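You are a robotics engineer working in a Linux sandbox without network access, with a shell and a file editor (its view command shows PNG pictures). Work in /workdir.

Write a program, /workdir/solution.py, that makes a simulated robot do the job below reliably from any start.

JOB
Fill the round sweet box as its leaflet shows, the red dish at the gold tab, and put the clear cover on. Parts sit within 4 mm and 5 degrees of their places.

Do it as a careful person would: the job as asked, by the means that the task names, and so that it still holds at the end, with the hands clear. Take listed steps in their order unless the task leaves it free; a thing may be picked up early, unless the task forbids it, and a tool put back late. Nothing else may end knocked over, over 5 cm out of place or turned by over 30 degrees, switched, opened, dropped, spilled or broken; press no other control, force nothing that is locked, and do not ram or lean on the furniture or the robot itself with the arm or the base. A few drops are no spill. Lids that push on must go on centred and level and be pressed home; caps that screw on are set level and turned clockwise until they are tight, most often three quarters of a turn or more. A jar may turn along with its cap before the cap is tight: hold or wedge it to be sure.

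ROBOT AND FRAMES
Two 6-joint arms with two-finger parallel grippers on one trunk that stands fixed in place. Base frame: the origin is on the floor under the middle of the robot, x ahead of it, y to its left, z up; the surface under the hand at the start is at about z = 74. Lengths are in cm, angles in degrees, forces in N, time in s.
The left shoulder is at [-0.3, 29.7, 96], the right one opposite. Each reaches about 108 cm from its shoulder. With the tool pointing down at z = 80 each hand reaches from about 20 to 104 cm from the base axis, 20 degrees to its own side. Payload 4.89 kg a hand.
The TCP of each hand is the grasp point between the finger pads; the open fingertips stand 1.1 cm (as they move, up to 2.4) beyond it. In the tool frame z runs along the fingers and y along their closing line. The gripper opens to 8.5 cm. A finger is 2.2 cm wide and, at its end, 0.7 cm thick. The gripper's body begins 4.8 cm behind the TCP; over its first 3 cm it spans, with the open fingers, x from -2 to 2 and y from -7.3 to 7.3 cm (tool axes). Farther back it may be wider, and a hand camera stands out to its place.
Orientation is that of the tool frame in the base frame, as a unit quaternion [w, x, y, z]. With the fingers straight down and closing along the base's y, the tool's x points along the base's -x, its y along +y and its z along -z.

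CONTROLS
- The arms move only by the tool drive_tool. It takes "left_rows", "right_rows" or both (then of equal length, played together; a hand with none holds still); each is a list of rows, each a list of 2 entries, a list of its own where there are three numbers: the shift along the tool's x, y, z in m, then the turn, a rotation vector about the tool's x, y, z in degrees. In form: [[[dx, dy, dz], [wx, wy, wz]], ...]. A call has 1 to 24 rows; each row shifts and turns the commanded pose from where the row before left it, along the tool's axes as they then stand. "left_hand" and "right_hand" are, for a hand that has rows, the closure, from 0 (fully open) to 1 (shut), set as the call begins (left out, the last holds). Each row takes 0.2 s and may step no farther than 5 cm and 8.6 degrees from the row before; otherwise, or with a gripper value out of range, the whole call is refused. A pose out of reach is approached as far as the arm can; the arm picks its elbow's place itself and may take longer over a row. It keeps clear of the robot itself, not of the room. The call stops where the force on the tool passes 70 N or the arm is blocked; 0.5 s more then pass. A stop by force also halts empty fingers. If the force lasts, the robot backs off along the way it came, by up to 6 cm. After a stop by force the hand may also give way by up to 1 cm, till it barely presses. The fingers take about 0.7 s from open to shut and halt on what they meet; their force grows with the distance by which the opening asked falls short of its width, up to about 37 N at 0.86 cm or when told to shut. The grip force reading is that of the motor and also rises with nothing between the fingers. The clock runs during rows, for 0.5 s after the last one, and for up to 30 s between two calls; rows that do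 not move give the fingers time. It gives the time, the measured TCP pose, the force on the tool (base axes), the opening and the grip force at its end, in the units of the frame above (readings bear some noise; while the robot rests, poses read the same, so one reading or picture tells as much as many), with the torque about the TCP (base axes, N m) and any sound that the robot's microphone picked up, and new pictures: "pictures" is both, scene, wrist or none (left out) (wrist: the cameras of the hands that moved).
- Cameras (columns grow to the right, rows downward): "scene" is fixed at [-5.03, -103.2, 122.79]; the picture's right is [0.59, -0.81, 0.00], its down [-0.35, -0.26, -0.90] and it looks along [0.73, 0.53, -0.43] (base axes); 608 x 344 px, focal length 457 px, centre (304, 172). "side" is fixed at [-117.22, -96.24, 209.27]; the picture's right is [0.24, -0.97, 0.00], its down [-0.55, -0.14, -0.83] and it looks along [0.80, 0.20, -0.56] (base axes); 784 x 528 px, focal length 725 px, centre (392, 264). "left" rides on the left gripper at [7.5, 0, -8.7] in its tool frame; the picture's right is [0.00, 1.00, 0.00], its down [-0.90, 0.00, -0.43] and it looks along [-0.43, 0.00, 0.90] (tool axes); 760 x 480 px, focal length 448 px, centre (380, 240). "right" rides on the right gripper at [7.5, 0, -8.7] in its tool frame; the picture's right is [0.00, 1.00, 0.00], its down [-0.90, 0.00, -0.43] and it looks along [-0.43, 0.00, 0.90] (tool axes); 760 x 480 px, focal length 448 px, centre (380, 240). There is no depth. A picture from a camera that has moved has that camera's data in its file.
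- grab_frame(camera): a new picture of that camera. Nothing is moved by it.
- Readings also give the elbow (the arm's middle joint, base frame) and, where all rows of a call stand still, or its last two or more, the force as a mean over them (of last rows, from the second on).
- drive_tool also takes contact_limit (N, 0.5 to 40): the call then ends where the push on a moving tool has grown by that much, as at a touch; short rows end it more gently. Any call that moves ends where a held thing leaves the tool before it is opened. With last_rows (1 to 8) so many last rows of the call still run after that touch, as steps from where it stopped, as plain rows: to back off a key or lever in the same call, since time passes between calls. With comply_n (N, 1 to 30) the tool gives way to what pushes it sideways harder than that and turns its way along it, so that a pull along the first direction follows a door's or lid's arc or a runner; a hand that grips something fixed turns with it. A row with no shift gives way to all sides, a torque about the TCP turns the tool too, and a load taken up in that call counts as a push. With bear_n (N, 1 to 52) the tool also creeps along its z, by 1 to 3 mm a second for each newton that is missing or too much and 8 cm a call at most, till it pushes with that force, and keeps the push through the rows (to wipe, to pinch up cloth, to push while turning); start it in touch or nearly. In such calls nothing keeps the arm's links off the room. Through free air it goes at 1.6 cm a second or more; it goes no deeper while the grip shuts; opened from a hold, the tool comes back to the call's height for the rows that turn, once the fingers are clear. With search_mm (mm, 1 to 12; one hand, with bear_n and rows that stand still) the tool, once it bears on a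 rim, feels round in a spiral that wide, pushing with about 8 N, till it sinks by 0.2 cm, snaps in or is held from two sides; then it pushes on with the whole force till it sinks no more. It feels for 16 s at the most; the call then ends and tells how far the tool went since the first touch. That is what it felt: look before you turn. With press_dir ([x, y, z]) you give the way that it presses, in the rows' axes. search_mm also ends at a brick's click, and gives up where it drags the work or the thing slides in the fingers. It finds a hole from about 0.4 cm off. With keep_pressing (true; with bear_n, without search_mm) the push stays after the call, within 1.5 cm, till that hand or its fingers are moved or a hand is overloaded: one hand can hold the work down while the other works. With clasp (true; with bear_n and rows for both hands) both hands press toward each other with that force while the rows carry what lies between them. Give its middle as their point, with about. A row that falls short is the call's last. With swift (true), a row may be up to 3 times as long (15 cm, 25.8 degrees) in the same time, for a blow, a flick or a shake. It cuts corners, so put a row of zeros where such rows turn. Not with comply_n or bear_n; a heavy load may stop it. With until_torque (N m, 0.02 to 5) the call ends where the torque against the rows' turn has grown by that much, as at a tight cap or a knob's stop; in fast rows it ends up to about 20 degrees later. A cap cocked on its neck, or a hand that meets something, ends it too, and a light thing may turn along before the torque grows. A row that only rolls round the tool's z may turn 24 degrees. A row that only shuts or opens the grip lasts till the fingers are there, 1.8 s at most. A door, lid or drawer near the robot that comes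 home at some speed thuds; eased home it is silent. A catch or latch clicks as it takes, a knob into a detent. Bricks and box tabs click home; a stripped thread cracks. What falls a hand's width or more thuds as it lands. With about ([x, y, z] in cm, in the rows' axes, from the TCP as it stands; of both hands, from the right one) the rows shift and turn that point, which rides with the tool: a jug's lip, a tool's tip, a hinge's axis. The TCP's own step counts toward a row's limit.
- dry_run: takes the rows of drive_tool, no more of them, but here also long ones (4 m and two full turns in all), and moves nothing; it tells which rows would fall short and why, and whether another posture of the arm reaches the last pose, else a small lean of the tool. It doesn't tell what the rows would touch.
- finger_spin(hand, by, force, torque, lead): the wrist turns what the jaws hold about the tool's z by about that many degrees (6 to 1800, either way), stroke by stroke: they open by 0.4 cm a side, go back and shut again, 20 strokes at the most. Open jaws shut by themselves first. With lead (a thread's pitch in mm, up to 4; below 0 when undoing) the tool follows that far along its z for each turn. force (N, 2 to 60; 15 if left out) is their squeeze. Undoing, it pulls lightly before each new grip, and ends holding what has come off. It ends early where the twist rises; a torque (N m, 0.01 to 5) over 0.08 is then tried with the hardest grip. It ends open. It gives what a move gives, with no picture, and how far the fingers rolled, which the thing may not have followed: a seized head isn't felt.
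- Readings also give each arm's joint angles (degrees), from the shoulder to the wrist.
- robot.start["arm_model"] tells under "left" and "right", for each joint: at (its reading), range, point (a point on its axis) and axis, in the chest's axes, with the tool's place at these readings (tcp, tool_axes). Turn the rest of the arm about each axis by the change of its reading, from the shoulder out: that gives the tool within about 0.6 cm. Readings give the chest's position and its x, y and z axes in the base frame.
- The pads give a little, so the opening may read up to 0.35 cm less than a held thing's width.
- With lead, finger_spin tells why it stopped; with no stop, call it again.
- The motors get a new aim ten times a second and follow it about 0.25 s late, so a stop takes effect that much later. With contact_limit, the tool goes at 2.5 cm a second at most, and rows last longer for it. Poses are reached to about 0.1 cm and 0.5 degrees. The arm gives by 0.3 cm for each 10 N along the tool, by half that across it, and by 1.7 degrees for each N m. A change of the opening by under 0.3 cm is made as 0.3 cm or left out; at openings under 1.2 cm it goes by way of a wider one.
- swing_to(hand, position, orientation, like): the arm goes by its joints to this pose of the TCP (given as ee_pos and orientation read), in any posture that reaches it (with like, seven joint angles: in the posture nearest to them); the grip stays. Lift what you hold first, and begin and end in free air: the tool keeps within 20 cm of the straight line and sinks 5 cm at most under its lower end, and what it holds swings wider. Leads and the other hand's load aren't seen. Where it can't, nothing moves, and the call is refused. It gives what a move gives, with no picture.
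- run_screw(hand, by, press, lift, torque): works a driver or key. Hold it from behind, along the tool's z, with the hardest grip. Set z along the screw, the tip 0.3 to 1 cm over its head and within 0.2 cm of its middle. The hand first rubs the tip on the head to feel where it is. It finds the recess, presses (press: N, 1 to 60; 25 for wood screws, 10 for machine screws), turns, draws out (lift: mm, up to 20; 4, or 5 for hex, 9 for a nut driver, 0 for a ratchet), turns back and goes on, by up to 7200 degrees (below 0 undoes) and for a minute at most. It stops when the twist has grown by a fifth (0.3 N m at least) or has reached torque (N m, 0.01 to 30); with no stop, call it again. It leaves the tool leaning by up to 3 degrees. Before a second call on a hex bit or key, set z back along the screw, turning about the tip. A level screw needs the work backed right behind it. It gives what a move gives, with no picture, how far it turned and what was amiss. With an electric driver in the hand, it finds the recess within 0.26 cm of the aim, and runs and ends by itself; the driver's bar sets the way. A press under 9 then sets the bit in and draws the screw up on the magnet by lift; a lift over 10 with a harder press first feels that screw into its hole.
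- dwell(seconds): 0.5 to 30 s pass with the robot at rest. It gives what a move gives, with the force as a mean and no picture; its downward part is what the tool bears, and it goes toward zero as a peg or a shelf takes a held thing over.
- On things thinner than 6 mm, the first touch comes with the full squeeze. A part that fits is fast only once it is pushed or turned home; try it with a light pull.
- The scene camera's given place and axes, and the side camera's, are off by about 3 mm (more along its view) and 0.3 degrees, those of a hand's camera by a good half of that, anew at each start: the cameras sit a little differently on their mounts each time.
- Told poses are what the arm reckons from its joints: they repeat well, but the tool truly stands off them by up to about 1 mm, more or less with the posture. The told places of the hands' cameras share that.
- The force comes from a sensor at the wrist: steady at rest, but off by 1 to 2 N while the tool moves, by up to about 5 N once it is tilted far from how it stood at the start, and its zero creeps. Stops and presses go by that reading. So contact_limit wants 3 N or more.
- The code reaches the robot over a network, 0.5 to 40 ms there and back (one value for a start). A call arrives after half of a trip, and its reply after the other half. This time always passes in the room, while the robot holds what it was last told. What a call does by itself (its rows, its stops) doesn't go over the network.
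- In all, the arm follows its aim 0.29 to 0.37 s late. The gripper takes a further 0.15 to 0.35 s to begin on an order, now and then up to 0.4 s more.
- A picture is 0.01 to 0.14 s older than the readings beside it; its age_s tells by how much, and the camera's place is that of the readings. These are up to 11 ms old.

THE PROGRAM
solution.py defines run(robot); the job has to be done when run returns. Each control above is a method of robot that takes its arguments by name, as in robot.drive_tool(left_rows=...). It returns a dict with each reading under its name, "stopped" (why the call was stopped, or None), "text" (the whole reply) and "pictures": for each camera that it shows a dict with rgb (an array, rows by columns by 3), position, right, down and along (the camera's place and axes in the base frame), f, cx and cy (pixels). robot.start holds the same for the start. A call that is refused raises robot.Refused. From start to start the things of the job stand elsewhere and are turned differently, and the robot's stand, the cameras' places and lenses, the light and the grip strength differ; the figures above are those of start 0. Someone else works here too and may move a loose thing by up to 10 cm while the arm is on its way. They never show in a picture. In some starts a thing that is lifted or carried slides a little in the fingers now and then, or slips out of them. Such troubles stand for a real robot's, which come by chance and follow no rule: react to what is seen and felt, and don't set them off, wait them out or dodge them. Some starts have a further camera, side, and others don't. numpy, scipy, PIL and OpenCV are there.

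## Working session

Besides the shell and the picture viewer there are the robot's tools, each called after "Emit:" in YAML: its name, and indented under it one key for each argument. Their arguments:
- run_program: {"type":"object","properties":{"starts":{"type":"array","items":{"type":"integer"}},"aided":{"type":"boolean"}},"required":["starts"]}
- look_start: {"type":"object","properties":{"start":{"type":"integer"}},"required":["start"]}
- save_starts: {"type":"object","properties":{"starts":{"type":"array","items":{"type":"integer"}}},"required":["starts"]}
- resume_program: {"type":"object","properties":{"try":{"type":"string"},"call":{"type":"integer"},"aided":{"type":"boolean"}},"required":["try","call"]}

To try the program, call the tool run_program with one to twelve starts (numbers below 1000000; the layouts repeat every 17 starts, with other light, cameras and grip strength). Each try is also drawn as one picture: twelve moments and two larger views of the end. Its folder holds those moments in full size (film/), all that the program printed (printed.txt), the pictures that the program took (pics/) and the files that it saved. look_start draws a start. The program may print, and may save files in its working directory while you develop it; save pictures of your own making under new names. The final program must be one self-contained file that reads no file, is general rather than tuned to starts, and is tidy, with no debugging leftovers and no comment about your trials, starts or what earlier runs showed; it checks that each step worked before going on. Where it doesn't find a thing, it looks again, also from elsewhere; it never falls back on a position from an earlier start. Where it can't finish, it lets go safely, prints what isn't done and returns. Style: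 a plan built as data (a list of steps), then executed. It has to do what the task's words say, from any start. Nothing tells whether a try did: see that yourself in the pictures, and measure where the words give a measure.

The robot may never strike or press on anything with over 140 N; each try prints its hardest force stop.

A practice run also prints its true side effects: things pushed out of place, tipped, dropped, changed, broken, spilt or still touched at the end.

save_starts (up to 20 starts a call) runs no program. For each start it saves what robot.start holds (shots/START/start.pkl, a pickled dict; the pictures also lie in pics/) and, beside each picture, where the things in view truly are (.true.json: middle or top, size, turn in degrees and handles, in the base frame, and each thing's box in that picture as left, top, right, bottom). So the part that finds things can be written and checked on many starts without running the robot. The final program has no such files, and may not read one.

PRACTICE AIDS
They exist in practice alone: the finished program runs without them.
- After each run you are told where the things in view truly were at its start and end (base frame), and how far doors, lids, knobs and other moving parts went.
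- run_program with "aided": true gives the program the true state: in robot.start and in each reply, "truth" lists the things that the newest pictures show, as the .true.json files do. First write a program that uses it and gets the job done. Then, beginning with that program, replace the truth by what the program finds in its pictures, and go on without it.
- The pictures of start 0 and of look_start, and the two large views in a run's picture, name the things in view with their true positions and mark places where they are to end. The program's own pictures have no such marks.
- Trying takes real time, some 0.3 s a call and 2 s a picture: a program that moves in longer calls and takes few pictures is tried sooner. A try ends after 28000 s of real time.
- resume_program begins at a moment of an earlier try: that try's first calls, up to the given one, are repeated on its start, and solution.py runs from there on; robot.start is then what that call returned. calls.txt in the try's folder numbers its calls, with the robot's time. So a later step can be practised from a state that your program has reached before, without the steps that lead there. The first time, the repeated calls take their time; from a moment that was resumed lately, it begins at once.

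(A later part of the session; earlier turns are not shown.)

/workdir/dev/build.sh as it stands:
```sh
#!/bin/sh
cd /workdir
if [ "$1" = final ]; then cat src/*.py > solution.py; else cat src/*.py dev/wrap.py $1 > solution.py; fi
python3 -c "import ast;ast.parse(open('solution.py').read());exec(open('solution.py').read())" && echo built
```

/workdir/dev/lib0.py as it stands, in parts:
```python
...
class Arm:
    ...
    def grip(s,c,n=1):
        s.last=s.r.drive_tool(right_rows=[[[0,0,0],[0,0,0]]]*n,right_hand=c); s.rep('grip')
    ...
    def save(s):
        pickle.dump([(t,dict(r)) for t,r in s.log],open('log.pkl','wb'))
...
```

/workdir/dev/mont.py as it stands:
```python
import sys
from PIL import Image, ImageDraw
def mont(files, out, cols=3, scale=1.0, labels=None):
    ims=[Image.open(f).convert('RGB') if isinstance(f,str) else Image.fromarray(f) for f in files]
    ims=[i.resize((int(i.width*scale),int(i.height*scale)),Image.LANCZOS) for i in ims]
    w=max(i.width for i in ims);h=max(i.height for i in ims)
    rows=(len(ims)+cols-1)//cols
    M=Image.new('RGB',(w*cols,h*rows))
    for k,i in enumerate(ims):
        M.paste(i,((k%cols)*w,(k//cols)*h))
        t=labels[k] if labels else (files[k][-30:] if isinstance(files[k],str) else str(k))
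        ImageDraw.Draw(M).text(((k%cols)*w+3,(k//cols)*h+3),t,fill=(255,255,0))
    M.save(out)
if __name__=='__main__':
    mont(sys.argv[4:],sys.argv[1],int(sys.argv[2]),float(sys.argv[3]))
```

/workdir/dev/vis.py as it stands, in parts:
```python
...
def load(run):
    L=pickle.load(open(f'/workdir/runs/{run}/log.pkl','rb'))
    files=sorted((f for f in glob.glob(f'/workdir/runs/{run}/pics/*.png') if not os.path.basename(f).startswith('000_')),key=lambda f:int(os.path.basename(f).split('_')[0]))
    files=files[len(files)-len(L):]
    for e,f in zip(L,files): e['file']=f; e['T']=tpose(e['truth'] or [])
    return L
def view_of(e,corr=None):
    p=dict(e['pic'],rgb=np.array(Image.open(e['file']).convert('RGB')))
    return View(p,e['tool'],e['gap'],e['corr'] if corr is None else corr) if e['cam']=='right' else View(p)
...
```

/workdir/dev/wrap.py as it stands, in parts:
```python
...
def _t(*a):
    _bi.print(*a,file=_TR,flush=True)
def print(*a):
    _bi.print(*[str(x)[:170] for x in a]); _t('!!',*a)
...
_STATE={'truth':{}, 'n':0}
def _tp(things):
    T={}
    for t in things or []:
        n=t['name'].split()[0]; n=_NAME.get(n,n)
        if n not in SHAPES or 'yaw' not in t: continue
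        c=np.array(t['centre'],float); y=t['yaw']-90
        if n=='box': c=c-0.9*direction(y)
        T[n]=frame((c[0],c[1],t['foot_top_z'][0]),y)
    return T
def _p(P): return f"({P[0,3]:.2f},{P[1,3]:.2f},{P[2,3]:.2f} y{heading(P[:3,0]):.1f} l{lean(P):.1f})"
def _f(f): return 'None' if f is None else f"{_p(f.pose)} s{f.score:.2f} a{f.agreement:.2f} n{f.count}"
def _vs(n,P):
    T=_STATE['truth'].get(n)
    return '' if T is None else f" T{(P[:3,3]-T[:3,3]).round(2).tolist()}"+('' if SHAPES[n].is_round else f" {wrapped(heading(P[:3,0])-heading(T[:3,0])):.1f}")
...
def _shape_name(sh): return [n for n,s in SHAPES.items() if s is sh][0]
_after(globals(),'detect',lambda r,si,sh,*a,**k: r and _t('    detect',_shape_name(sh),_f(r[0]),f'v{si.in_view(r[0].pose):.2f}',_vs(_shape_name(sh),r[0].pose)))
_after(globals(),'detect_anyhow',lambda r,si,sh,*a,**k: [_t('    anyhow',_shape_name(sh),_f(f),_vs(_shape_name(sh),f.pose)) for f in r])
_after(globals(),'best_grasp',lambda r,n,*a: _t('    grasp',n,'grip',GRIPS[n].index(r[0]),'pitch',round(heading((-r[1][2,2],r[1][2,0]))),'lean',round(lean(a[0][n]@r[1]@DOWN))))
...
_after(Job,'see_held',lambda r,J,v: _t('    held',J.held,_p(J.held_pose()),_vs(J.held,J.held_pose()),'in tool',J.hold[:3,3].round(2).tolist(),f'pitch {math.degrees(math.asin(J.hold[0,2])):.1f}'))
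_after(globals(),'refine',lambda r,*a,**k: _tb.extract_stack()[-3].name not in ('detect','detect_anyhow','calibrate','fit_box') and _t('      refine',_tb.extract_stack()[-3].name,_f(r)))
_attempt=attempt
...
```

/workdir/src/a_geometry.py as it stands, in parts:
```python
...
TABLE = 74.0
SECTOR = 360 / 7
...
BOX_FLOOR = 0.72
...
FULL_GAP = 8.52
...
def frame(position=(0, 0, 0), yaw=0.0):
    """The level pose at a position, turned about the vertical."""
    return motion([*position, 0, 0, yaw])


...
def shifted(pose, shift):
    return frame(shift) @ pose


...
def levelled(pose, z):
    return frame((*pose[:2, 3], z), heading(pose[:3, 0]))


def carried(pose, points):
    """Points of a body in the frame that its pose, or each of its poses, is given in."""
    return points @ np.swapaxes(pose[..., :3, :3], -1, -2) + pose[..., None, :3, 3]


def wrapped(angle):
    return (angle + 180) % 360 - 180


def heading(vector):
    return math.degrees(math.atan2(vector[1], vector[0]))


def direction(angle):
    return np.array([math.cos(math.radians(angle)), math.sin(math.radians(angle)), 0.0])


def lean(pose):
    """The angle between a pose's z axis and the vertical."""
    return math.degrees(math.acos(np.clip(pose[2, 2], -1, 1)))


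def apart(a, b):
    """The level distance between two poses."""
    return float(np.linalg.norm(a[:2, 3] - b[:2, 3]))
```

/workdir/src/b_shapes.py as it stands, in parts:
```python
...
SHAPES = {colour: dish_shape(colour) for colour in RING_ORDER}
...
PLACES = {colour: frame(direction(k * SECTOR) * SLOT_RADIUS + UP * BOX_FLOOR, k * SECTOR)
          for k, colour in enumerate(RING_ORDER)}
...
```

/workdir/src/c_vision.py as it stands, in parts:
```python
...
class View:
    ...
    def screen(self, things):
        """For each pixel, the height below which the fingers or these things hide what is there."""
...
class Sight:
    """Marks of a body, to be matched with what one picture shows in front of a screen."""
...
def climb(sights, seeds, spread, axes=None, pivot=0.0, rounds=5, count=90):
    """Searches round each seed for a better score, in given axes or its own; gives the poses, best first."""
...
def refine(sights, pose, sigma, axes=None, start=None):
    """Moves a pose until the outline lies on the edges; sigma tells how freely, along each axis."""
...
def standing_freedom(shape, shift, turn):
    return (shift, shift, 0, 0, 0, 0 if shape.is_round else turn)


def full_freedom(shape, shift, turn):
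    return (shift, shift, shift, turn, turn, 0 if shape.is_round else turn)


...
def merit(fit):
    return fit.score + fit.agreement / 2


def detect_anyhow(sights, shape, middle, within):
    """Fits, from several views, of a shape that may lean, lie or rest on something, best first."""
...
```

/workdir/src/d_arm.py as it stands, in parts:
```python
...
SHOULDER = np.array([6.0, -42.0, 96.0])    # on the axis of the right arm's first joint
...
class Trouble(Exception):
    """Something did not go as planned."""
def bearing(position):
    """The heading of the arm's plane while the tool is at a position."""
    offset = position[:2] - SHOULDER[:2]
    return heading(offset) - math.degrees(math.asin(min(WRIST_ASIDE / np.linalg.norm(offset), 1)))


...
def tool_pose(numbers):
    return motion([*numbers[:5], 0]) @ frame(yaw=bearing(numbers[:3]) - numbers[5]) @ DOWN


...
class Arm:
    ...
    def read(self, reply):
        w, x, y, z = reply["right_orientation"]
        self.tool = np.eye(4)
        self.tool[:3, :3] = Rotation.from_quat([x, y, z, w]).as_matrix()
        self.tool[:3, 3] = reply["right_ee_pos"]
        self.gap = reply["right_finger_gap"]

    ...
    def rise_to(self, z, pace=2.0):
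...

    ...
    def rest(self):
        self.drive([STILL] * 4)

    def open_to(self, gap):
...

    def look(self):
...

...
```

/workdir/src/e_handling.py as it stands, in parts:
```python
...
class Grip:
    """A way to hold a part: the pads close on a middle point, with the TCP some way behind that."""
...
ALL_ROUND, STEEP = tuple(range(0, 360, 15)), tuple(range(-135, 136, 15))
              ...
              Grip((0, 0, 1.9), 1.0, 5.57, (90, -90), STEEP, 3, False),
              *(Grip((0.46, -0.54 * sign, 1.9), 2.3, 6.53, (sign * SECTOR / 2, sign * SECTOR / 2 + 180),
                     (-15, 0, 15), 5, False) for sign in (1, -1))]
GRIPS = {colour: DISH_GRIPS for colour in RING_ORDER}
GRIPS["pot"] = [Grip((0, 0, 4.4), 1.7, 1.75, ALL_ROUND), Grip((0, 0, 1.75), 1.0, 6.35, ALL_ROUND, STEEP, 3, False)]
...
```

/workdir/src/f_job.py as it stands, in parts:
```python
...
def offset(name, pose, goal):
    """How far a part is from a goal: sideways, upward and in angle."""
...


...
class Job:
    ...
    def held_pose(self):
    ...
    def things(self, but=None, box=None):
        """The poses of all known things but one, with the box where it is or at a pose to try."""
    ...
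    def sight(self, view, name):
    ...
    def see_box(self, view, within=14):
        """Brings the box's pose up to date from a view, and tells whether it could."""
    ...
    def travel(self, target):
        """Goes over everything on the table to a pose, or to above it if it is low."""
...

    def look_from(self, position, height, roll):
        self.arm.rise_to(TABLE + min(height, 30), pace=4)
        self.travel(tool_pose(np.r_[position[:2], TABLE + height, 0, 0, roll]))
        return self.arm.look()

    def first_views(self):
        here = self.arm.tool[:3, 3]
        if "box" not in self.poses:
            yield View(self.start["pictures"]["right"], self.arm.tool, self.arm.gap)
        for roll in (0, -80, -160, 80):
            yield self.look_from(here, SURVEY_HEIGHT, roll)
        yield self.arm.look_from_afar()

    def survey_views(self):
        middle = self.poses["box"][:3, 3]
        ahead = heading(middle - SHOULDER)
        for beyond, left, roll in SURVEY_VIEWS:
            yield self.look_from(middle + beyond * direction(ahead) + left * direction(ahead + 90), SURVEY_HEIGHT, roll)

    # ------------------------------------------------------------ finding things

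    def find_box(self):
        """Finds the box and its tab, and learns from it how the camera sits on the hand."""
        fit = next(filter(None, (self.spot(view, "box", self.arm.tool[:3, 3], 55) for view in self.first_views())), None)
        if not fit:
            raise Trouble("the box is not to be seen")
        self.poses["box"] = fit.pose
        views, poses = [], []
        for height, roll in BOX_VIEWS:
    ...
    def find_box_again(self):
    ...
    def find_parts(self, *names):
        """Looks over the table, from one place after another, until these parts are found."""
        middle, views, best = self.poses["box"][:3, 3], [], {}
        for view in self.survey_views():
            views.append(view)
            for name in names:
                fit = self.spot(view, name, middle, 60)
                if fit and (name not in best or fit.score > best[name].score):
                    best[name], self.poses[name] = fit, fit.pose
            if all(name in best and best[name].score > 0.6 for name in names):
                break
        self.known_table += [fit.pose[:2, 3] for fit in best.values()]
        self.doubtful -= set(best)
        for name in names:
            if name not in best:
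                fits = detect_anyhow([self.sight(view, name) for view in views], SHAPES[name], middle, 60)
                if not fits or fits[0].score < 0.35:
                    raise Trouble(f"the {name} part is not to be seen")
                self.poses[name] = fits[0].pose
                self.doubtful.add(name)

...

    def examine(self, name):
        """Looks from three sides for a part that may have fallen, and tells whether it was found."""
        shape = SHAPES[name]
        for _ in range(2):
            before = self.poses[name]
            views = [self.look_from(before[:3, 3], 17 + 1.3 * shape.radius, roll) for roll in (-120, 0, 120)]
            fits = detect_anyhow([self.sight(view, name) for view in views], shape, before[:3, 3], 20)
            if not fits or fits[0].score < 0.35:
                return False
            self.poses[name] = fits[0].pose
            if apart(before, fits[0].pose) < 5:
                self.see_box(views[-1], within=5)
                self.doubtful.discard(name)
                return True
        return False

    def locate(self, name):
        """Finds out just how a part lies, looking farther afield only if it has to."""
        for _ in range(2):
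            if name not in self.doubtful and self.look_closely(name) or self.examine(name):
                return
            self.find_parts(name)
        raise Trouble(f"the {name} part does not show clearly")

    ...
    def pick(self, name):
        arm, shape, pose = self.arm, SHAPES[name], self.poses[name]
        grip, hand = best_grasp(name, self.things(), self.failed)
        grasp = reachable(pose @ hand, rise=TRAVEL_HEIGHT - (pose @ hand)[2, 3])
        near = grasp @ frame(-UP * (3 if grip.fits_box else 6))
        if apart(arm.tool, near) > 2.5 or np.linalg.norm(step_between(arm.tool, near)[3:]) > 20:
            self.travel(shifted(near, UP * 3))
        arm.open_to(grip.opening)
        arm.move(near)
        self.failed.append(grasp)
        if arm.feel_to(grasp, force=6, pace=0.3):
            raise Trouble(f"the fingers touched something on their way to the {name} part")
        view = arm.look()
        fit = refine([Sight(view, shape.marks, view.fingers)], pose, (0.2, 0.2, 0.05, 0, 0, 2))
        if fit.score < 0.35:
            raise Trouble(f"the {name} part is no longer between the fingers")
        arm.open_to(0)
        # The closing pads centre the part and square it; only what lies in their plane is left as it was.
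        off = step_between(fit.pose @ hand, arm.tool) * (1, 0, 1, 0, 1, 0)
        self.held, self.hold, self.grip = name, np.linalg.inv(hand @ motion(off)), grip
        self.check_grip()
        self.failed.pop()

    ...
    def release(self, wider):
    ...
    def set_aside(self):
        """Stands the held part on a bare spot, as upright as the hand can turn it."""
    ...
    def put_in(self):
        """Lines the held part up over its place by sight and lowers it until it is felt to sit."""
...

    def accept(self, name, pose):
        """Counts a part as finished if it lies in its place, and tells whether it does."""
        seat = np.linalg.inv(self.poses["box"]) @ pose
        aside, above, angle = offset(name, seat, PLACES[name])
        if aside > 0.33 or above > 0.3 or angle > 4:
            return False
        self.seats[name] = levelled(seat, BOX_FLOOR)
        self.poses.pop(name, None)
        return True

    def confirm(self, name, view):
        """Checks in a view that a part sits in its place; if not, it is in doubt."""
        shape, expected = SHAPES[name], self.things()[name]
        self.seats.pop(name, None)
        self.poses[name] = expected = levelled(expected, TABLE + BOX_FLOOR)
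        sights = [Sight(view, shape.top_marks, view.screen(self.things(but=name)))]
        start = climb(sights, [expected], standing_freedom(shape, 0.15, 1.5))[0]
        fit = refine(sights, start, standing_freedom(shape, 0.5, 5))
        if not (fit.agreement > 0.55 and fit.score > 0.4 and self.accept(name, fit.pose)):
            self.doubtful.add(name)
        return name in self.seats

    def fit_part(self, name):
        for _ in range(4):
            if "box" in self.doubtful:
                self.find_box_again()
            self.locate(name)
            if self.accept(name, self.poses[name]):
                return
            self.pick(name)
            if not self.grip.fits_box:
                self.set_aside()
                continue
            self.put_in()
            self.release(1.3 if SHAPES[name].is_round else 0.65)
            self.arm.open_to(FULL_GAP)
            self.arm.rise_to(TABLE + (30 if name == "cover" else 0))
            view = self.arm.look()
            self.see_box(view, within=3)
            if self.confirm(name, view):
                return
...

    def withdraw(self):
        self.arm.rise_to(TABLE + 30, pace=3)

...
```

View /workdir/pics/a.png

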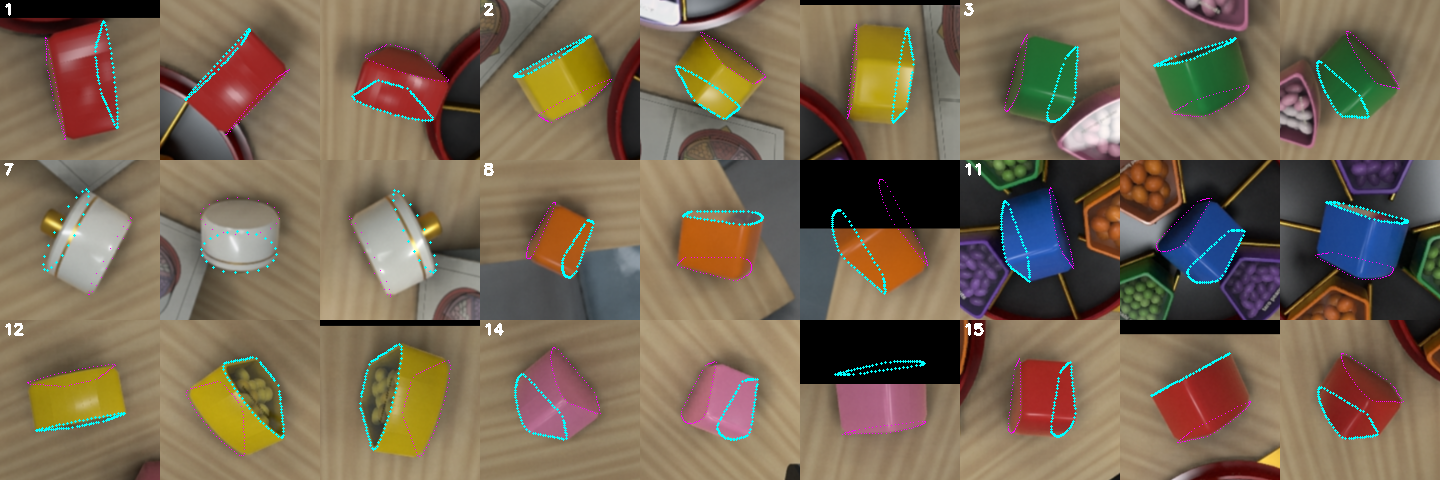

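```bash
cd /workdir && python3 - <<'E'
def sub(f,a,b,n=1):
    s=open(f).read(); assert s.count(a)>=1,(f,a); open(f,'w').write(s.replace(a,b) if n==0 else s.replace(a,b,n))
def between(f,a,b,new):
    s=open(f).read(); i=s.index(a); j=s.index(b,i); open(f,'w').write(s[:i]+new+s[j:])
f='src/f_job.py'
between(f,"    def look_from(self","    def first_views",'''    def look_from(self, position, height, roll, back=0.0):
        """A view from over a position, or from some way back of it on the camera's side."""
        self.arm.rise_to(TABLE + min(height, 30), pace=4)
        self.travel(tool_pose(np.r_[position[:2], TABLE + height, 0, 0, roll]) @ frame((back, 0, 0)))
        return self.arm.look()

''')
sub(f,'''    # ------------------------------------------------------------ finding things
''','''    def views_round(self, name):
        """Three views of a part, two of them slanting in from the open side of the table."""
        middle, box = self.poses[name][:3, 3], self.poses["box"][:3, 3]
        front = box - 25 * direction(heading(box - SHOULDER))
        roll = bearing(middle) - heading(middle - front)
        stations = sorted((wrapped(roll + turn), back) for turn, back in ((55, 11), (-55, 11), (180, 2)))
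        return [self.look_from(middle, 17 + 1.3 * SHAPES[name].radius, *station) for station in stations]

    def views_of_box(self):
        yield self.arm.look()
        for roll in (-115, 0, 115):
            yield self.look_from(self.poses["box"][:3, 3], 24, roll, back=3)

    # ------------------------------------------------------------ finding things
''')
between(f,"    def examine(self","    def locate(self",'''    def examine(self, name):
        """Looks from three sides for a part that may have fallen, and tells whether it was found."""
        for _ in range(3):
            before, views = self.poses[name], self.views_round(name)
            self.see_box(min(views, key=lambda view: apart(view.camera, self.poses["box"])), within=5)
            fits = detect_anyhow([self.sight(view, name) for view in views], SHAPES[name], before[:3, 3], 20)
            if not fits or merit(fits[0]) < 0.55:
                return False
            self.poses[name] = fits[0].pose
            if apart(before, fits[0].pose) < 5 and merit(fits[0]) > 0.7:
                self.doubtful.discard(name)
                return True
        return False

''')
sub(f,"""                if not fits or fits[0].score < 0.35:
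                    raise""","""                if not fits or merit(fits[0]) < 0.55:
                    raise""")
sub(f,"""        fit = refine([Sight(view, shape.marks, view.fingers)], pose, (0.2, 0.2, 0.05, 0, 0, 2))
        if fit.score < 0.35:
""","""        if lean(pose) < 3:
            fit = refine([Sight(view, shape.marks, view.fingers)], pose, (0.2, 0.2, 0.05, 0, 0, 2))
        else:
            fit = refine([Sight(view, [*shape.marks, *shape.side_marks], view.fingers)], pose, full_freedom(shape, 0.2, 2))
        if merit(fit) < 0.55:
""")
between(f,"    def accept(self","    def withdraw(self",'''    def accept(self, name, pose):
        """Counts a part as finished if it lies in its place, and tells whether it does."""
        seat = np.linalg.inv(self.poses["box"]) @ pose
        aside, above, angle = offset(name, seat, PLACES[name])
        if aside > 0.33 or above > 0.3 or angle > 4:
            return False
        self.seats[name] = levelled(seat, BOX_FLOOR)
        self.poses.pop(name, None)
        return True

    def seen_in_place(self, name, view):
        shape = SHAPES[name]
        sights = [Sight(view, shape.top_marks, view.screen(self.things(but=name)))]
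        expected = levelled(self.things()[name], TABLE + BOX_FLOOR)
        start = climb(sights, [expected], standing_freedom(shape, 0.15, 1.5))[0]
        fit = refine(sights, start, standing_freedom(shape, 0.5, 5))
        return fit.agreement > 0.7 and fit.score > 0.3 and fit.count > 12 and self.accept(name, fit.pose)

    def confirm(self, *names):
        """Checks that parts sit in their places, from other sides if need be; any that does not is in doubt."""
        for view in self.views_of_box():
            if self.see_box(view):
                names = [name for name in names if not self.seen_in_place(name, view)]
            if not names:
                return True
        for name in names:
            self.poses[name] = self.things()[name]
            self.seats.pop(name, None)
            self.doubtful.add(name)
        return False

    def fit_part(self, name):
        for _ in range(5):
            if "box" in self.doubtful:
                self.find_box_again()
            self.locate(name)
            if self.accept(name, self.poses[name]):
                return
            self.pick(name)
            if not self.grip.fits_box:
                self.set_aside()
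                continue
            self.put_in()
            self.release(1.3 if SHAPES[name].is_round else 0.65)
            self.arm.open_to(FULL_GAP)
            if self.confirm(name):
                return
        raise Trouble(f"the {name} part does not sit right")

    def review(self, *names):
        """Checks from above that these parts are all in their places, and sees to any that is not."""
        self.travel(tool_pose(np.r_[self.poses["box"][:2, 3], TABLE + 24, 0, 0, 0]) @ frame((4, 0, 0)))
        self.confirm(*(name for name in names if name in self.seats))
        for name in names:
            if name not in self.seats:
                self.fit_part(name)

''')
f='dev/wrap.py'
sub(f,"for f in r])","for f in r[:1]])")
sub(f,"""_NAME.get(n,n)
        if n not in SHAPES or 'yaw' not in t: continue""","""_NAME.get(n,n)
        if n not in SHAPES or 'yaw' not in t: continue
        _STATE[n]=(t['centre'],t.get('tilt',0))""")
sub(f,"""_t('    anyhow',_shape_name(sh),_f(f),_vs(_shape_name(sh),f.pose))""","""_t('    anyhow',_shape_name(sh),_f(f),'centre',carried(f.pose,np.array([[0,0,sh.height/2]]))[0].round(1),'true',_STATE.get(_shape_name(sh)))""")
sub(f,"""not in ('detect','detect_anyhow','calibrate','fit_box')""","""not in ('detect','detect_anyhow','calibrate','fit_box','<listcomp>') and _tb.extract_stack()[-2].name not in ('detect','detect_anyhow','calibrate','fit_box')""")
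E
cat > dev/sabotage.py <<'E'

# ---- let parts fall on purpose, to practise the recovery
_SAB={'rnd':None,'done':{}}
_carry=Job.carry_over
def _carry_over(job,target):
    if _SAB['rnd'] is None: _SAB['rnd']=np.random.default_rng(int(abs(job.start['right_ee_pos'][0]*100+job.start['pictures']['right']['f']*1000)))
    rnd=_SAB['rnd']; name=job.held; arm=job.arm
    if name in _SAB['done'] or _tb.extract_stack()[-2].name!='put_in': return _carry(job,target)
    _SAB['done'][name]=1
    if rnd.random()>_SHARE: return _carry(job,target)
    way=arm.tool[:3,3]-target[:3,3]; way[2]=0; way/=np.linalg.norm(way)
    short=rnd.uniform(1,13)
    _carry(job,shifted(target,way*short))
    gap=arm.gap; _t('    SABOTAGE',name,round(short,1),_p(job.held_pose()))
    arm.open_to(gap+1.2); arm.rest(); arm.open_to(0)
    raise Trouble('dropped on purpose')
Job.carry_over=_carry_over
_SHARE=0.55
E
cat > dev/show.sh <<'E'
#!/bin/sh
# condensed trace
grep -v '^  #' /workdir/runs/$1/trace.txt | grep -v -E '^    (way|offset|box|detect|held) |refine (see_held|seen_in)' | cut -c1-${2:-150}
E
chmod +x dev/show.sh; dev/build.sh dev/sabotage.py
```

```text
built
```

Emit:
run_program:
  starts: [5,7]
  aided: true

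```text
start 5: the program ran to its end; ended at 605 s after 277 calls; force stops 0; side effects: none; picture: runs/010_start5/film.png
truly, at the start (base frame, cm): round enamel box middle [62.1, -52.2, 75.1], turned -134.0 degrees; red sweet dish middle [40.2, -57.3, 75.9], turned 111.0 degrees; orange sweet dish middle [86.6, -25.6, 75.9], turned 127.0 degrees; yellow sweet dish middle [84.6, -48.5, 75.9], turned -37.0 degrees; green sweet dish middle [66.8, -28.2, 75.9], turned 147.0 degrees; blue sweet dish middle [29.0, -66.1, 75.9], turned 66.0 degrees; purple sweet dish middle [94.4, -40.4, 75.9], turned -121.0 degrees; pink sweet dish middle [81.0, -31.9, 75.9], turned 149.0 degrees; white centre pot middle [77.3, -19.8, 76.6], turned -20.0 degrees; clear cover middle [49.6, -74.5, 78.3], turned -37.0 degrees
truly, at the end (base frame, cm): round enamel box middle [62.1, -52.2, 75.1], turned -134.0 degrees; red sweet dish middle [58.1, -48.5, 76.6], turned -134.0 degrees; orange sweet dish middle [56.5, -53.7, 76.6], turned -82.0 degrees; yellow sweet dish middle [59.5, -58.3, 76.6], turned -30.0 degrees; green sweet dish middle [65.0, -58.9, 76.6], turned 21.0 degrees; blue sweet dish middle [68.9, -54.8, 76.6], turned 72.0 degrees; purple sweet dish middle [68.1, -49.3, 76.6], turned 124.0 degrees; pink sweet dish middle [63.3, -46.5, 76.6], turned 175.0 degrees; white centre pot middle [62.8, -53.0, 77.3], turned -20.0 degrees; clear cover middle [62.8, -52.8, 79.0], turned -37.0 degrees; sweet box leaflet middle [91.1, -66.7, 87.3], turned -135.0 degrees
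truly, parts that move: spray bottle trigger turns from 0 (shut) to 20 (open) degrees: -0 at the start, -0 to -0 on the way, -0 at the end
put the yellow dish in: dropped on purpose
put the orange dish in: dropped on purpose
put the pink dish in: dropped on purpose
put the green dish in: dropped on purpose
The box is filled and covered.

start 7: the program ran to its end; ended at 216 s after 89 calls; force stops 0; side effects: none; picture: runs/010_start7/film.png
truly, at the start (base frame, cm): round enamel box middle [62.3, -53.1, 75.1], turned -135.0 degrees; red sweet dish middle [38.9, -62.2, 75.9], turned -149.0 degrees; orange sweet dish middle [86.2, -29.6, 75.9], turned 44.0 degrees; yellow sweet dish middle [79.8, -45.7, 75.9], turned 84.0 degrees; green sweet dish middle [63.9, -26.9, 75.9], turned -134.0 degrees; blue sweet dish middle [29.1, -67.2, 75.9], turned 152.0 degrees; purple sweet dish middle [95.3, -41.3, 75.9], turned 156.0 degrees; pink sweet dish middle [71.2, -34.6, 75.9], turned 123.0 degrees; white centre pot middle [76.3, -19.7, 76.6], turned 132.0 degrees; clear cover middle [49.0, -78.8, 78.3], turned 42.0 degrees
truly, at the end (base frame, cm): round enamel box middle [62.3, -53.1, 75.1], turned -135.0 degrees; red sweet dish middle [38.9, -62.2, 75.9], turned -149.0 degrees; orange sweet dish middle [62.7, -53.3, 77.5], turned -109.0 degrees; yellow sweet dish middle [59.5, -59.3, 76.6], turned -33.0 degrees; green sweet dish middle [63.9, -26.9, 75.9], turned -134.0 degrees; blue sweet dish middle [29.1, -67.2, 75.9], turned 152.0 degrees; purple sweet dish middle [95.3, -41.3, 75.9], turned 156.0 degrees; pink sweet dish middle [71.2, -34.6, 75.9], turned 123.0 degrees; white centre pot middle [76.3, -19.7, 76.6], turned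 132.0 degrees; clear cover middle [49.0, -78.8, 78.3], turned 42.0 degrees; sweet box leaflet middle [89.9, -71.5, 87.3], turned -140.0 degrees
put the yellow dish in: dropped on purpose
put the orange dish in: dropped on purpose
put the orange dish in: there is no way to take the orange part as it lies
put the orange dish in: there is no way to take the orange part as it lies
put the orange dish in: there is no way to take the orange part as it lies
put the orange dish in: there is no way to take the orange part as it lies
put the orange dish in: there is no way to take the orange part as it lies
put the orange dish in: there is no way to take the orange part as it lies
Not done: put the orange dish in; put the red dish in; put the pink dish in; put the purple dish in; put the blue dish in; put the green dish in; check the ring of dishes
```

```bash
cd /workdir && dev/show.sh 010_start5 | grep -v -E 'grip 0 pitch 0 lean 0'; echo; dev/show.sh 010_start7 | head -30; cat > dev/t5.py <<'E'
exec(open('/workdir/dev/vis.py').read())
L=load('010_start7'); es=[e for e in L if 'examine' in e['where']][3:6]
ims=[cv2.resize(np.clip(view_of(e).colour,0,255).astype(np.uint8),None,fx=.66,fy=.66) for e in es]
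Image.fromarray(np.hstack(ims)).save('/workdir/pics/a.png')
E
python3 dev/t5.py
```

```text
== find the box and its tab cpu 0
    calib [ 0.022  0.011 -0.326 -0.084 -0.119 -0.05 ] (62.79,-52.95,74.00 y136.5 l0.0)  T[0.04, -0.12, 0.0] 0.5 0.16
== find the parts cpu 2
== put the yellow dish in cpu 14
      refine pick (84.61,-48.68,74.00 y-126.6 l0.0) s0.75 a0.84 n112
    SABOTAGE yellow 2.9 (62.16,-57.46,79.16 y-120.5 l0.2)
!! put the yellow dish in: dropped on purpose
    anyhow yellow (61.11,-57.44,75.65 y-118.7 l13.9) s0.72 a0.94 n359 centre [ 60.7 -57.4  77.5] true ([60.6, -57.3, 77.4], 14)
    grasp yellow grip 0 pitch 0 lean 14
      refine pick (61.04,-57.41,75.62 y-118.6 l13.5) s0.69 a0.86 n127
== put the orange dish in cpu 23
      refine pick (86.63,-25.73,74.02 y37.0 l0.0) s0.77 a0.78 n105
    SABOTAGE orange 6.8 (61.43,-49.08,79.26 y-172.0 l0.1)
!! put the orange dish in: dropped on purpose
    anyhow orange (61.55,-49.16,75.92 y-172.9 l8.7) s0.75 a0.94 n364 centre [ 61.8 -49.   77.8] true ([61.8, -48.9, 77.8], 9)
    grasp orange grip 0 pitch 0 lean 9
      refine pick (61.51,-49.15,75.91 y-173.0 l9.5) s0.76 a0.80 n118
== put the red dish in cpu 33
      refine pick (40.25,-57.32,74.02 y20.6 l0.0) s0.72 a0.82 n110
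== put the pink dish in cpu 34
      refine pick (81.01,-32.00,74.00 y58.9 l0.0) s0.69 a0.75 n101
    SABOTAGE pink 3.0 (65.67,-44.65,79.15 y85.0 l0.2)
!! put the pink dish in: dropped on purpose
    anyhow pink (65.50,-45.04,76.24 y83.4 l7.2) s0.66 a0.97 n384 centre [ 65.4 -45.3  78.2] true ([65.4, -45.2, 78.1], 7)
    grasp pink grip 0 pitch 0 lean 7
      refine pick (65.51,-45.01,76.24 y83.1 l7.9) s0.76 a0.81 n120
== put the purple dish in cpu 44
      refine pick (94.40,-40.51,74.02 y148.7 l0.0) s0.69 a0.87 n117
== put the blue dish in cpu 46
      refine pick (29.09,-66.17,74.02 y-24.7 l0.0) s0.74 a0.81 n108
== put the green dish in cpu 47
      refine pick (66.83,-28.26,74.03 y56.6 l0.0) s0.73 a0.84 n112
    SABOTAGE green 12.5 (65.84,-46.47,79.99 y-69.0 l0.2)
!! put the green dish in: dropped on purpose
    anyhow green (65.87,-45.79,78.51 y-69.0 l0.2) s0.69 a0.82 n310 centre [ 65.9 -45.8  80.4] true ([65.9, -45.7, 80.4], 0)
      refine pick (65.88,-45.80,78.54 y-68.8 l0.2) s0.76 a0.89 n119
== check the ring of dishes cpu 57
== put the pot in the middle cpu 57
      refine pick (77.38,-19.91,74.02 y-0.0 l0.0) s0.73 a1.00 n56
== put the cover on cpu 59
      refine pick (49.59,-74.57,74.04 y-0.0 l0.0) s0.73 a0.97 n97
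== take the hand away cpu 59
!! The box is filled and covered.

== find the box and its tab cpu 0
    calib [ 0.169  0.062 -0.208 -0.059  0.19   0.035] (62.93,-53.81,74.00 y134.8 l0.0)  T[-0.01, -0.07, 0.0] -0.2 0.17
== find the parts cpu 2
== put the yellow dish in cpu 17
    grasp yellow grip 0 pitch 0 lean 0
    grasp yellow grip 0 pitch 0 lean 0
      refine pick (79.82,-45.80,74.02 y-5.5 l0.0) s0.77 a0.84 n112
    SABOTAGE yellow 7.8 (66.01,-54.84,79.30 y-122.3 l0.1)
!! put the yellow dish in: dropped on purpose
    anyhow yellow (66.61,-53.25,75.99 y-118.6 l24.9) s0.75 a0.92 n361 centre [ 66.  -52.8  77.7] true ([66.0, -52.6, 77.7], 25)
    grasp yellow grip 0 pitch 0 lean 25
      refine pick (66.58,-53.19,75.96 y-118.6 l24.7) s0.72 a0.75 n107
== put the orange dish in cpu 26
    grasp orange grip 0 pitch 0 lean 0
    grasp orange grip 0 pitch 0 lean 0
      refine pick (86.21,-29.73,74.01 y-45.6 l0.0) s0.79 a0.82 n110
    SABOTAGE orange 3.7 (59.29,-52.02,79.99 y-173.8 l0.3)
!! put the orange dish in: dropped on purpose
    anyhow orange (60.85,-52.81,77.57 y161.2 l89.5) s0.53 a0.76 n183 centre [ 62.7 -53.4  77.6] true ([62.7, -53.3, 77.5], 90)
!! put the orange dish in: there is no way to take the orange part as it lies
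!! put the orange dish in: there is no way to take the orange part as it lies
!! put the orange dish in: there is no way to take the orange part as it lies
!! put the orange dish in: there is no way to take the orange part as it lies
!! put the orange dish in: there is no way to take the orange part as it lies
!! put the orange dish in: there is no way to take the orange part as it lies
!! Not done: put the orange dish in; put the red dish in; put the pink dish in; put the purple dish in; put the blue dish in; put the green dish in; c
```

View /workdir/pics/a.png

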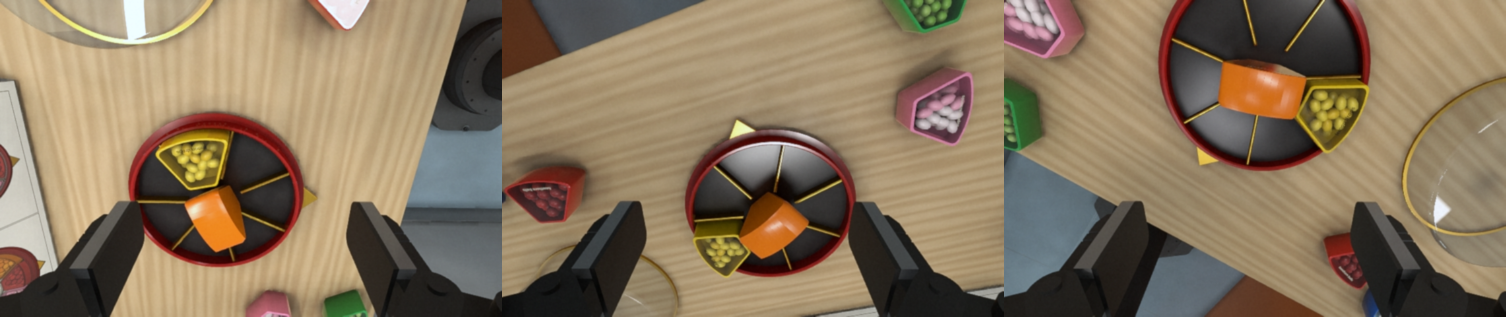

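```bash
cd /workdir && python3 - <<'E'
def sub(f,a,b,n=1):
    s=open(f).read(); assert s.count(a)>=1,(f,a); open(f,'w').write(s.replace(a,b) if n==0 else s.replace(a,b,n))
f='src/e_handling.py'
sub(f,"""              *(Grip((0.46, -0.54 * sign, 1.9), 2.3, 6.53, (sign * SECTOR / 2, sign * SECTOR / 2 + 180),
                     (-15, 0, 15), 5, False) for sign in (1, -1))]
""","""              *(Grip((0.46, -0.54 * sign, 1.9), back, 6.53, (sign * SECTOR / 2, sign * SECTOR / 2 + 180),
                     pitches, cost, False)
                for sign in (1, -1) for back, pitches, cost in ((2.3, (-15, 0, 15), 5), (0.8, STEEP, 6)))]
""")
E
sed -i 's/_SHARE=0.55/_SHARE=0.55 /' dev/sabotage.py; dev/build.sh dev/sabotage.py
cat > dev/check.py <<'E'
# usage: check.py run... : judges the end state from the truth of the last pictures
import sys; runs=sys.argv[1:]
exec(open('/workdir/dev/vis.py').read())
for run in runs:
    L=pickle.load(open(f'/workdir/runs/{run}/log.pkl','rb')); print(run,len(L))
E
ls runs/010_start5; cat runs/010_start5/*.json 2>/dev/null | head -c 600
```

```text
built
calls.txt
film
film.png
log.pkl
pics
printed.txt
solution.py
trace.txt
```

Emit:
run_program:
  starts: [7,9,10]
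  aided: true

```text
start 7: the program ran to its end; ended at 754 s after 324 calls; force stops 0; side effects: none; picture: runs/011_start7/film.png
truly, at the start (base frame, cm): round enamel box middle [62.3, -53.1, 75.1], turned -135.0 degrees; red sweet dish middle [38.9, -62.2, 75.9], turned -149.0 degrees; orange sweet dish middle [86.2, -29.6, 75.9], turned 44.0 degrees; yellow sweet dish middle [79.8, -45.7, 75.9], turned 84.0 degrees; green sweet dish middle [63.9, -26.9, 75.9], turned -134.0 degrees; blue sweet dish middle [29.1, -67.2, 75.9], turned 152.0 degrees; purple sweet dish middle [95.3, -41.3, 75.9], turned 156.0 degrees; pink sweet dish middle [71.2, -34.6, 75.9], turned 123.0 degrees; white centre pot middle [76.3, -19.7, 76.6], turned 132.0 degrees; clear cover middle [49.0, -78.8, 78.3], turned 42.0 degrees
truly, at the end (base frame, cm): round enamel box middle [62.3, -53.1, 75.1], turned -135.0 degrees; red sweet dish middle [58.4, -49.2, 76.6], turned -135.0 degrees; orange sweet dish middle [56.6, -54.4, 76.6], turned -84.0 degrees; yellow sweet dish middle [59.5, -59.1, 76.6], turned -32.0 degrees; green sweet dish middle [65.1, -59.8, 76.6], turned 19.0 degrees; blue sweet dish middle [69.0, -55.8, 76.6], turned 71.0 degrees; purple sweet dish middle [68.3, -50.4, 76.6], turned 122.0 degrees; pink sweet dish middle [63.7, -47.4, 76.6], turned 174.0 degrees; white centre pot middle [63.0, -53.7, 77.3], turned 132.0 degrees; clear cover middle [62.9, -53.7, 79.0], turned 42.0 degrees; sweet box leaflet middle [89.9, -71.5, 87.3], turned -140.0 degrees
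truly, parts that move: spray bottle trigger turns from 0 (shut) to 20 (open) degrees: -0 at the start, -0 to -0 on the way, -0 at the end
put the yellow dish in: dropped on purpose
put the orange dish in: dropped on purpose
put the red dish in: dropped on purpose
put the purple dish in: dropped on purpose
put the blue dish in: dropped on purpose
The box is filled and covered.

start 9: the program ran to its end; ended at 837 s after 370 calls; force stops 0; side effects: none; picture: runs/011_start9/film.png
truly, at the start (base frame, cm): round enamel box middle [61.1, -52.8, 75.1], turned -43.0 degrees; red sweet dish middle [40.2, -62.8, 75.9], turned -41.0 degrees; orange sweet dish middle [93.2, -25.1, 75.9], turned -23.0 degrees; yellow sweet dish middle [82.2, -48.6, 75.9], turned -54.0 degrees; green sweet dish middle [71.1, -27.4, 75.9], turned 128.0 degrees; blue sweet dish middle [32.2, -68.8, 75.9], turned 146.0 degrees; purple sweet dish middle [83.7, -30.5, 75.9], turned -41.0 degrees; pink sweet dish middle [69.2, -36.9, 75.9], turned -52.0 degrees; white centre pot middle [77.3, -16.6, 76.6], turned 85.0 degrees; clear cover middle [45.9, -82.2, 78.3], turned 35.0 degrees; spray bottle middle [17.7, -105.4, 93.5], turned -30.0 degrees; spray bottle trigger middle [14.5, -103.5, 102.5], turned to -0.0 degrees (shut 0.0, open 20.0)
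truly, at the end (base frame, cm): round enamel box middle [61.1, -52.8, 75.1], turned -44.0 degrees; red sweet dish middle [57.3, -56.7, 76.6], turned -43.0 degrees; orange sweet dish middle [62.5, -58.4, 76.6], turned 8.0 degrees; yellow sweet dish middle [67.2, -55.5, 76.6], turned 60.0 degrees; green sweet dish middle [67.7, -49.9, 76.6], turned 111.0 degrees; blue sweet dish middle [63.7, -46.0, 76.6], turned 162.0 degrees; purple sweet dish middle [58.2, -46.8, 76.6], turned -146.0 degrees; pink sweet dish middle [55.1, -51.4, 76.6], turned -95.0 degrees; white centre pot middle [61.7, -52.0, 77.3], turned 84.0 degrees; clear cover middle [61.6, -52.0, 79.0], turned 35.0 degrees; sweet box leaflet middle [90.7, -71.7, 87.3], turned -134.0 degrees
truly, parts that move: spray bottle trigger turns from 0 (shut) to 20 (open) degrees: -0 at the start, -0 to -0 on the way, -0 at the end
put the orange dish in: dropped on purpose
put the red dish in: dropped on purpose
put the pink dish in: dropped on purpose
put the purple dish in: dropped on purpose
put the purple dish in: stopped in row 9 (right hand): the held thing left the tool; the commanded pose is now the measured one
put the green dish in: dropped on purpose
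The box is filled and covered.

start 10: the program ran to its end; ended at 694 s after 320 calls; force stops 0; side effects: none; picture: runs/011_start10/film.png
truly, at the start (base frame, cm): round enamel box middle [62.8, -57.2, 75.1], turned -129.0 degrees; red sweet dish middle [39.8, -53.9, 75.9], turned -148.0 degrees; orange sweet dish middle [76.7, -28.0, 75.9], turned -131.0 degrees; yellow sweet dish middle [82.7, -46.9, 75.9], turned -31.0 degrees; green sweet dish middle [71.9, -21.4, 75.9], turned 33.0 degrees; blue sweet dish middle [28.1, -68.3, 75.9], turned 103.0 degrees; purple sweet dish middle [91.9, -31.8, 75.9], turned 178.0 degrees; pink sweet dish middle [71.6, -38.1, 75.9], turned 139.0 degrees; white centre pot middle [58.8, -33.7, 76.6], turned -68.0 degrees; clear cover middle [48.4, -84.0, 78.3], turned 155.0 degrees
truly, at the end (base frame, cm): round enamel box middle [62.8, -57.2, 75.1], turned -129.0 degrees; red sweet dish middle [58.6, -53.8, 76.6], turned -129.0 degrees; orange sweet dish middle [57.3, -59.1, 76.6], turned -77.0 degrees; yellow sweet dish middle [60.7, -63.5, 76.6], turned -26.0 degrees; green sweet dish middle [66.3, -63.6, 76.6], turned 26.0 degrees; blue sweet dish middle [69.9, -59.4, 76.6], turned 77.0 degrees; purple sweet dish middle [68.6, -53.6, 76.6], turned 127.0 degrees; pink sweet dish middle [63.6, -51.4, 76.6], turned 179.0 degrees; white centre pot middle [63.6, -57.7, 77.3], turned -66.0 degrees; clear cover middle [63.6, -57.7, 79.0], turned 156.0 degrees; sweet box leaflet middle [88.8, -71.8, 87.3], turned -133.0 degrees
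truly, parts that move: spray bottle trigger turns from 0 (shut) to 20 (open) degrees: -0 at the start, -0 to -0 on the way, -0 at the end
put the yellow dish in: dropped on purpose
put the orange dish in: the orange part is no longer between the fingers
put the red dish in: dropped on purpose
put the pink dish in: dropped on purpose
put the blue dish in: dropped on purpose
put the pot in the middle: dropped on purpose
The box is filled and covered.
```

```bash
cd /workdir && for s in 7 9 10; do dev/show.sh 011_start$s | grep -v -E 'grip 0 pitch 0 lean 0|^==|refine pick.* l0.0|dropped on' | sed 's/SABOTAGE/SAB/' | cut -c1-130; echo; done
```

```text
    calib [ 0.161  0.047 -0.214 -0.088  0.203  0.036] (62.93,-53.81,74.00 y134.8 l0.0)  T[-0.01, -0.07, 0.0] -0.2 0.2
    SAB yellow 7.8 (66.05,-54.89,79.23 y-122.0 l0.5)
    anyhow yellow (67.22,-52.74,75.74 y-120.2 l20.4) s0.74 a0.96 n393 centre [ 67.1 -52.1  77.5] true ([67.2, -51.9, 77.5], 21)
    grasp yellow grip 0 pitch 0 lean 20
      refine pick (67.20,-52.71,75.76 y-120.2 l21.0) s0.76 a0.77 n113
    SAB orange 3.7 (59.55,-52.35,79.93 y-173.5 l0.2)
    anyhow orange (59.48,-52.48,75.92 y-174.4 l4.2) s0.65 a0.93 n350 centre [ 59.5 -52.3  77.8] true ([59.6, -52.2, 77.8], 4)
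    grasp orange grip 0 pitch 0 lean 4
      refine pick (59.42,-52.48,75.92 y-174.4 l4.9) s0.75 a0.84 n124
    SAB red 6.0 (53.38,-52.54,79.97 y135.2 l0.4)
    anyhow red (47.85,-47.92,76.85 y-161.5 l90.4) s0.57 a0.90 n271 centre [ 49.6 -48.8  76.8] true ([49.6, -48.7, 76.8], 90)
    anyhow red (51.33,-49.79,76.82 y3.0 l90.1) s0.50 a0.83 n261 centre [ 49.6 -48.9  76.8] true ([49.6, -48.7, 76.8], 90)
    grasp red grip 5 pitch 90 lean 26
      refine pick (51.37,-49.84,76.70 y165.2 l89.5) s0.55 a0.79 n113
    anyhow red (80.42,-44.38,74.06 y52.8 l0.2) s0.64 a0.86 n340 centre [ 80.4 -44.4  76. ] true ([80.4, -44.3, 75.9], 0)
      refine pick (80.41,-44.33,74.04 y52.7 l0.2) s0.71 a0.81 n109
    SAB purple 9.4 (77.30,-47.39,79.22 y31.8 l0.3)
    anyhow purple (75.38,-48.63,74.02 y30.7 l0.5) s0.60 a0.82 n352 centre [ 75.4 -48.6  75.9] true ([75.4, -48.5, 75.9], 0)
    grasp purple grip 0 pitch 0 lean 1
      refine pick (75.44,-48.62,74.05 y30.9 l0.5) s0.71 a0.87 n117
    SAB blue 10.7 (58.59,-58.95,80.00 y-19.8 l0.1)
    anyhow blue (57.87,-59.12,78.53 y-19.8 l0.5) s0.71 a0.83 n369 centre [ 57.9 -59.1  80.5] true ([57.9, -59.0, 80.4], 0)
      refine pick (57.88,-59.06,78.56 y-19.8 l0.5) s0.79 a0.85 n114
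!! The box is filled and covered.

    calib [-0.006  0.114  0.078 -0.055  0.07  -0.027] (61.76,-52.06,74.00 y-133.2 l0.0)  T[0.05, 0.08, 0.0] -0.2 0.15
    SAB orange 7.3 (67.66,-53.05,79.95 y-81.7 l0.0)
    anyhow orange (66.88,-51.81,77.00 y-78.5 l58.3) s0.63 a0.81 n297 centre [ 66.9 -50.2  78. ] true ([66.8, -50.2, 77.9], 58)
    grasp orange grip 6 pitch -15 lean 44
      refine pick (66.84,-51.74,77.13 y-79.6 l57.3) s0.69 a0.75 n109
    SAB red 3.1 (54.33,-57.69,79.21 y-133.6 l0.2)
    anyhow red (55.86,-57.29,75.81 y-138.1 l25.0) s0.67 a0.91 n373 centre [ 56.5 -56.7  77.6] true ([56.4, -56.8, 77.5], 25)
    grasp red grip 1 pitch 0 lean 25
      refine pick (55.90,-57.29,75.76 y-138.1 l25.3) s0.68 a0.89 n131
    anyhow pink (69.20,-36.89,74.05 y-141.3 l0.0) s0.62 a0.91 n372 centre [ 69.2 -36.9  76. ] true ([69.2, -36.9, 75.9], 0)
    SAB pink 7.2 (60.19,-46.32,79.31 y175.2 l0.5)
    anyhow pink (60.36,-46.12,76.19 y172.3 l23.7) s0.69 a0.89 n351 centre [ 59.7 -46.6  78. ] true ([59.7, -46.6, 77.9], 24)
    grasp pink grip 0 pitch 0 lean 24
      refine pick (60.35,-46.12,76.19 y172.5 l23.5) s0.76 a0.72 n107
    SAB purple 8.8 (65.56,-42.02,79.20 y123.6 l0.2)
    anyhow purple (66.15,-41.50,75.59 y128.9 l24.6) s0.73 a0.85 n365 centre [ 66.4 -40.7  77.3] true ([66.4, -40.8, 77.3], 25)
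    grasp purple grip 0 pitch 0 lean 25
      refine pick (66.15,-41.51,75.56 y128.8 l25.0) s0.66 a0.91 n134
!! put the purple dish in: stopped in row 9 (right hand): the held thing left the tool; the commanded pose is now the measured one
    anyhow purple (66.77,-42.10,75.70 y126.0 l26.1) s0.74 a0.86 n388 centre [ 67.1 -41.3  77.4] true ([67.1, -41.4, 77.4], 26)
    grasp purple grip 0 pitch 0 lean 26
      refine pick (66.75,-42.11,75.67 y126.1 l26.6) s0.65 a0.86 n127
    SAB green 3.7 (68.39,-46.07,79.96 y20.9 l0.3)
    anyhow green (73.02,-45.49,76.87 y148.9 l90.1) s0.58 a0.85 n205 centre [ 74.2 -44.   76.9] true ([74.2, -44.0, 76.8], 90)
    grasp green grip 7 pitch 90 lean 25
      refine pick (73.06,-45.48,76.88 y-173.7 l90.3) s0.56 a0.75 n100
    anyhow green (81.49,-42.75,74.01 y95.8 l1.6) s0.68 a0.82 n349 centre [ 81.5 -42.7  75.9] true ([81.5, -42.8, 75.9], 0)
    grasp green grip 0 pitch 0 lean 2
      refine pick (81.50,-42.72,74.07 y95.9 l1.6) s0.68 a0.77 n103
!! The box is filled and covered.

    calib [-0.105  0.077 -0.011  0.038  0.024  0.035] (63.61,-57.76,74.00 y141.3 l0.0)  T[0.11, 0.0, 0.0] 0.3 0.18
    SAB yellow 1.3 (61.72,-62.75,79.20 y-116.4 l0.3)
    anyhow yellow (61.93,-63.12,75.56 y-109.3 l13.0) s0.71 a0.91 n346 centre [ 61.5 -63.1  77.4] true ([61.4, -63.1, 77.4], 13)
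    grasp yellow grip 0 pitch 0 lean 13
      refine pick (61.89,-63.13,75.55 y-108.8 l13.1) s0.67 a0.78 n115
!! put the orange dish in: the orange part is no longer between the fingers
    SAB red 8.8 (49.78,-53.77,79.26 y140.9 l0.1)
    anyhow red (50.21,-54.57,74.05 y141.6 l0.8) s0.64 a0.86 n375 centre [ 50.2 -54.6  76. ] true ([50.1, -54.5, 75.9], 0)
    grasp red grip 0 pitch 0 lean 1
      refine pick (50.17,-54.52,74.04 y141.7 l0.8) s0.70 a0.76 n99
    anyhow pink (71.73,-38.06,74.03 y48.8 l0.3) s0.60 a0.91 n393 centre [ 71.7 -38.1  76. ] true ([71.6, -38.1, 75.9], 0)
      refine pick (71.70,-38.09,74.04 y49.1 l0.3) s0.68 a0.79 n106
    SAB pink 12.9 (70.33,-40.37,79.26 y89.7 l0.1)
    anyhow pink (70.65,-42.18,74.04 y89.5 l0.2) s0.62 a0.93 n371 centre [ 70.6 -42.2  76. ] true ([70.5, -42.2, 75.9], 0)
      refine pick (70.61,-42.16,74.02 y89.3 l0.2) s0.68 a0.80 n107
    SAB blue 5.2 (64.75,-60.18,80.05 y-13.2 l0.2)
    anyhow blue (65.84,-59.59,75.78 y-41.5 l23.2) s0.72 a0.93 n365 centre [ 65.3 -59.   77.5] true ([65.2, -59.0, 77.5], 24)
    grasp blue grip 1 pitch 0 lean 23
      refine pick (65.81,-59.60,75.81 y-41.5 l23.9) s0.75 a0.84 n125
    SAB pot 8.8 (61.87,-49.16,80.00 y0.1 l0.2)
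    anyhow pot (61.93,-49.33,78.59 y35.7 l0.3) s0.75 a0.97 n332 centre [ 61.9 -49.3  81.2] true ([61.8, -49.3, 81.1], 0)
      refine pick (61.91,-49.34,78.57 y35.7 l0.3) s0.74 a1.00 n54
!! The box is filled and covered.
```

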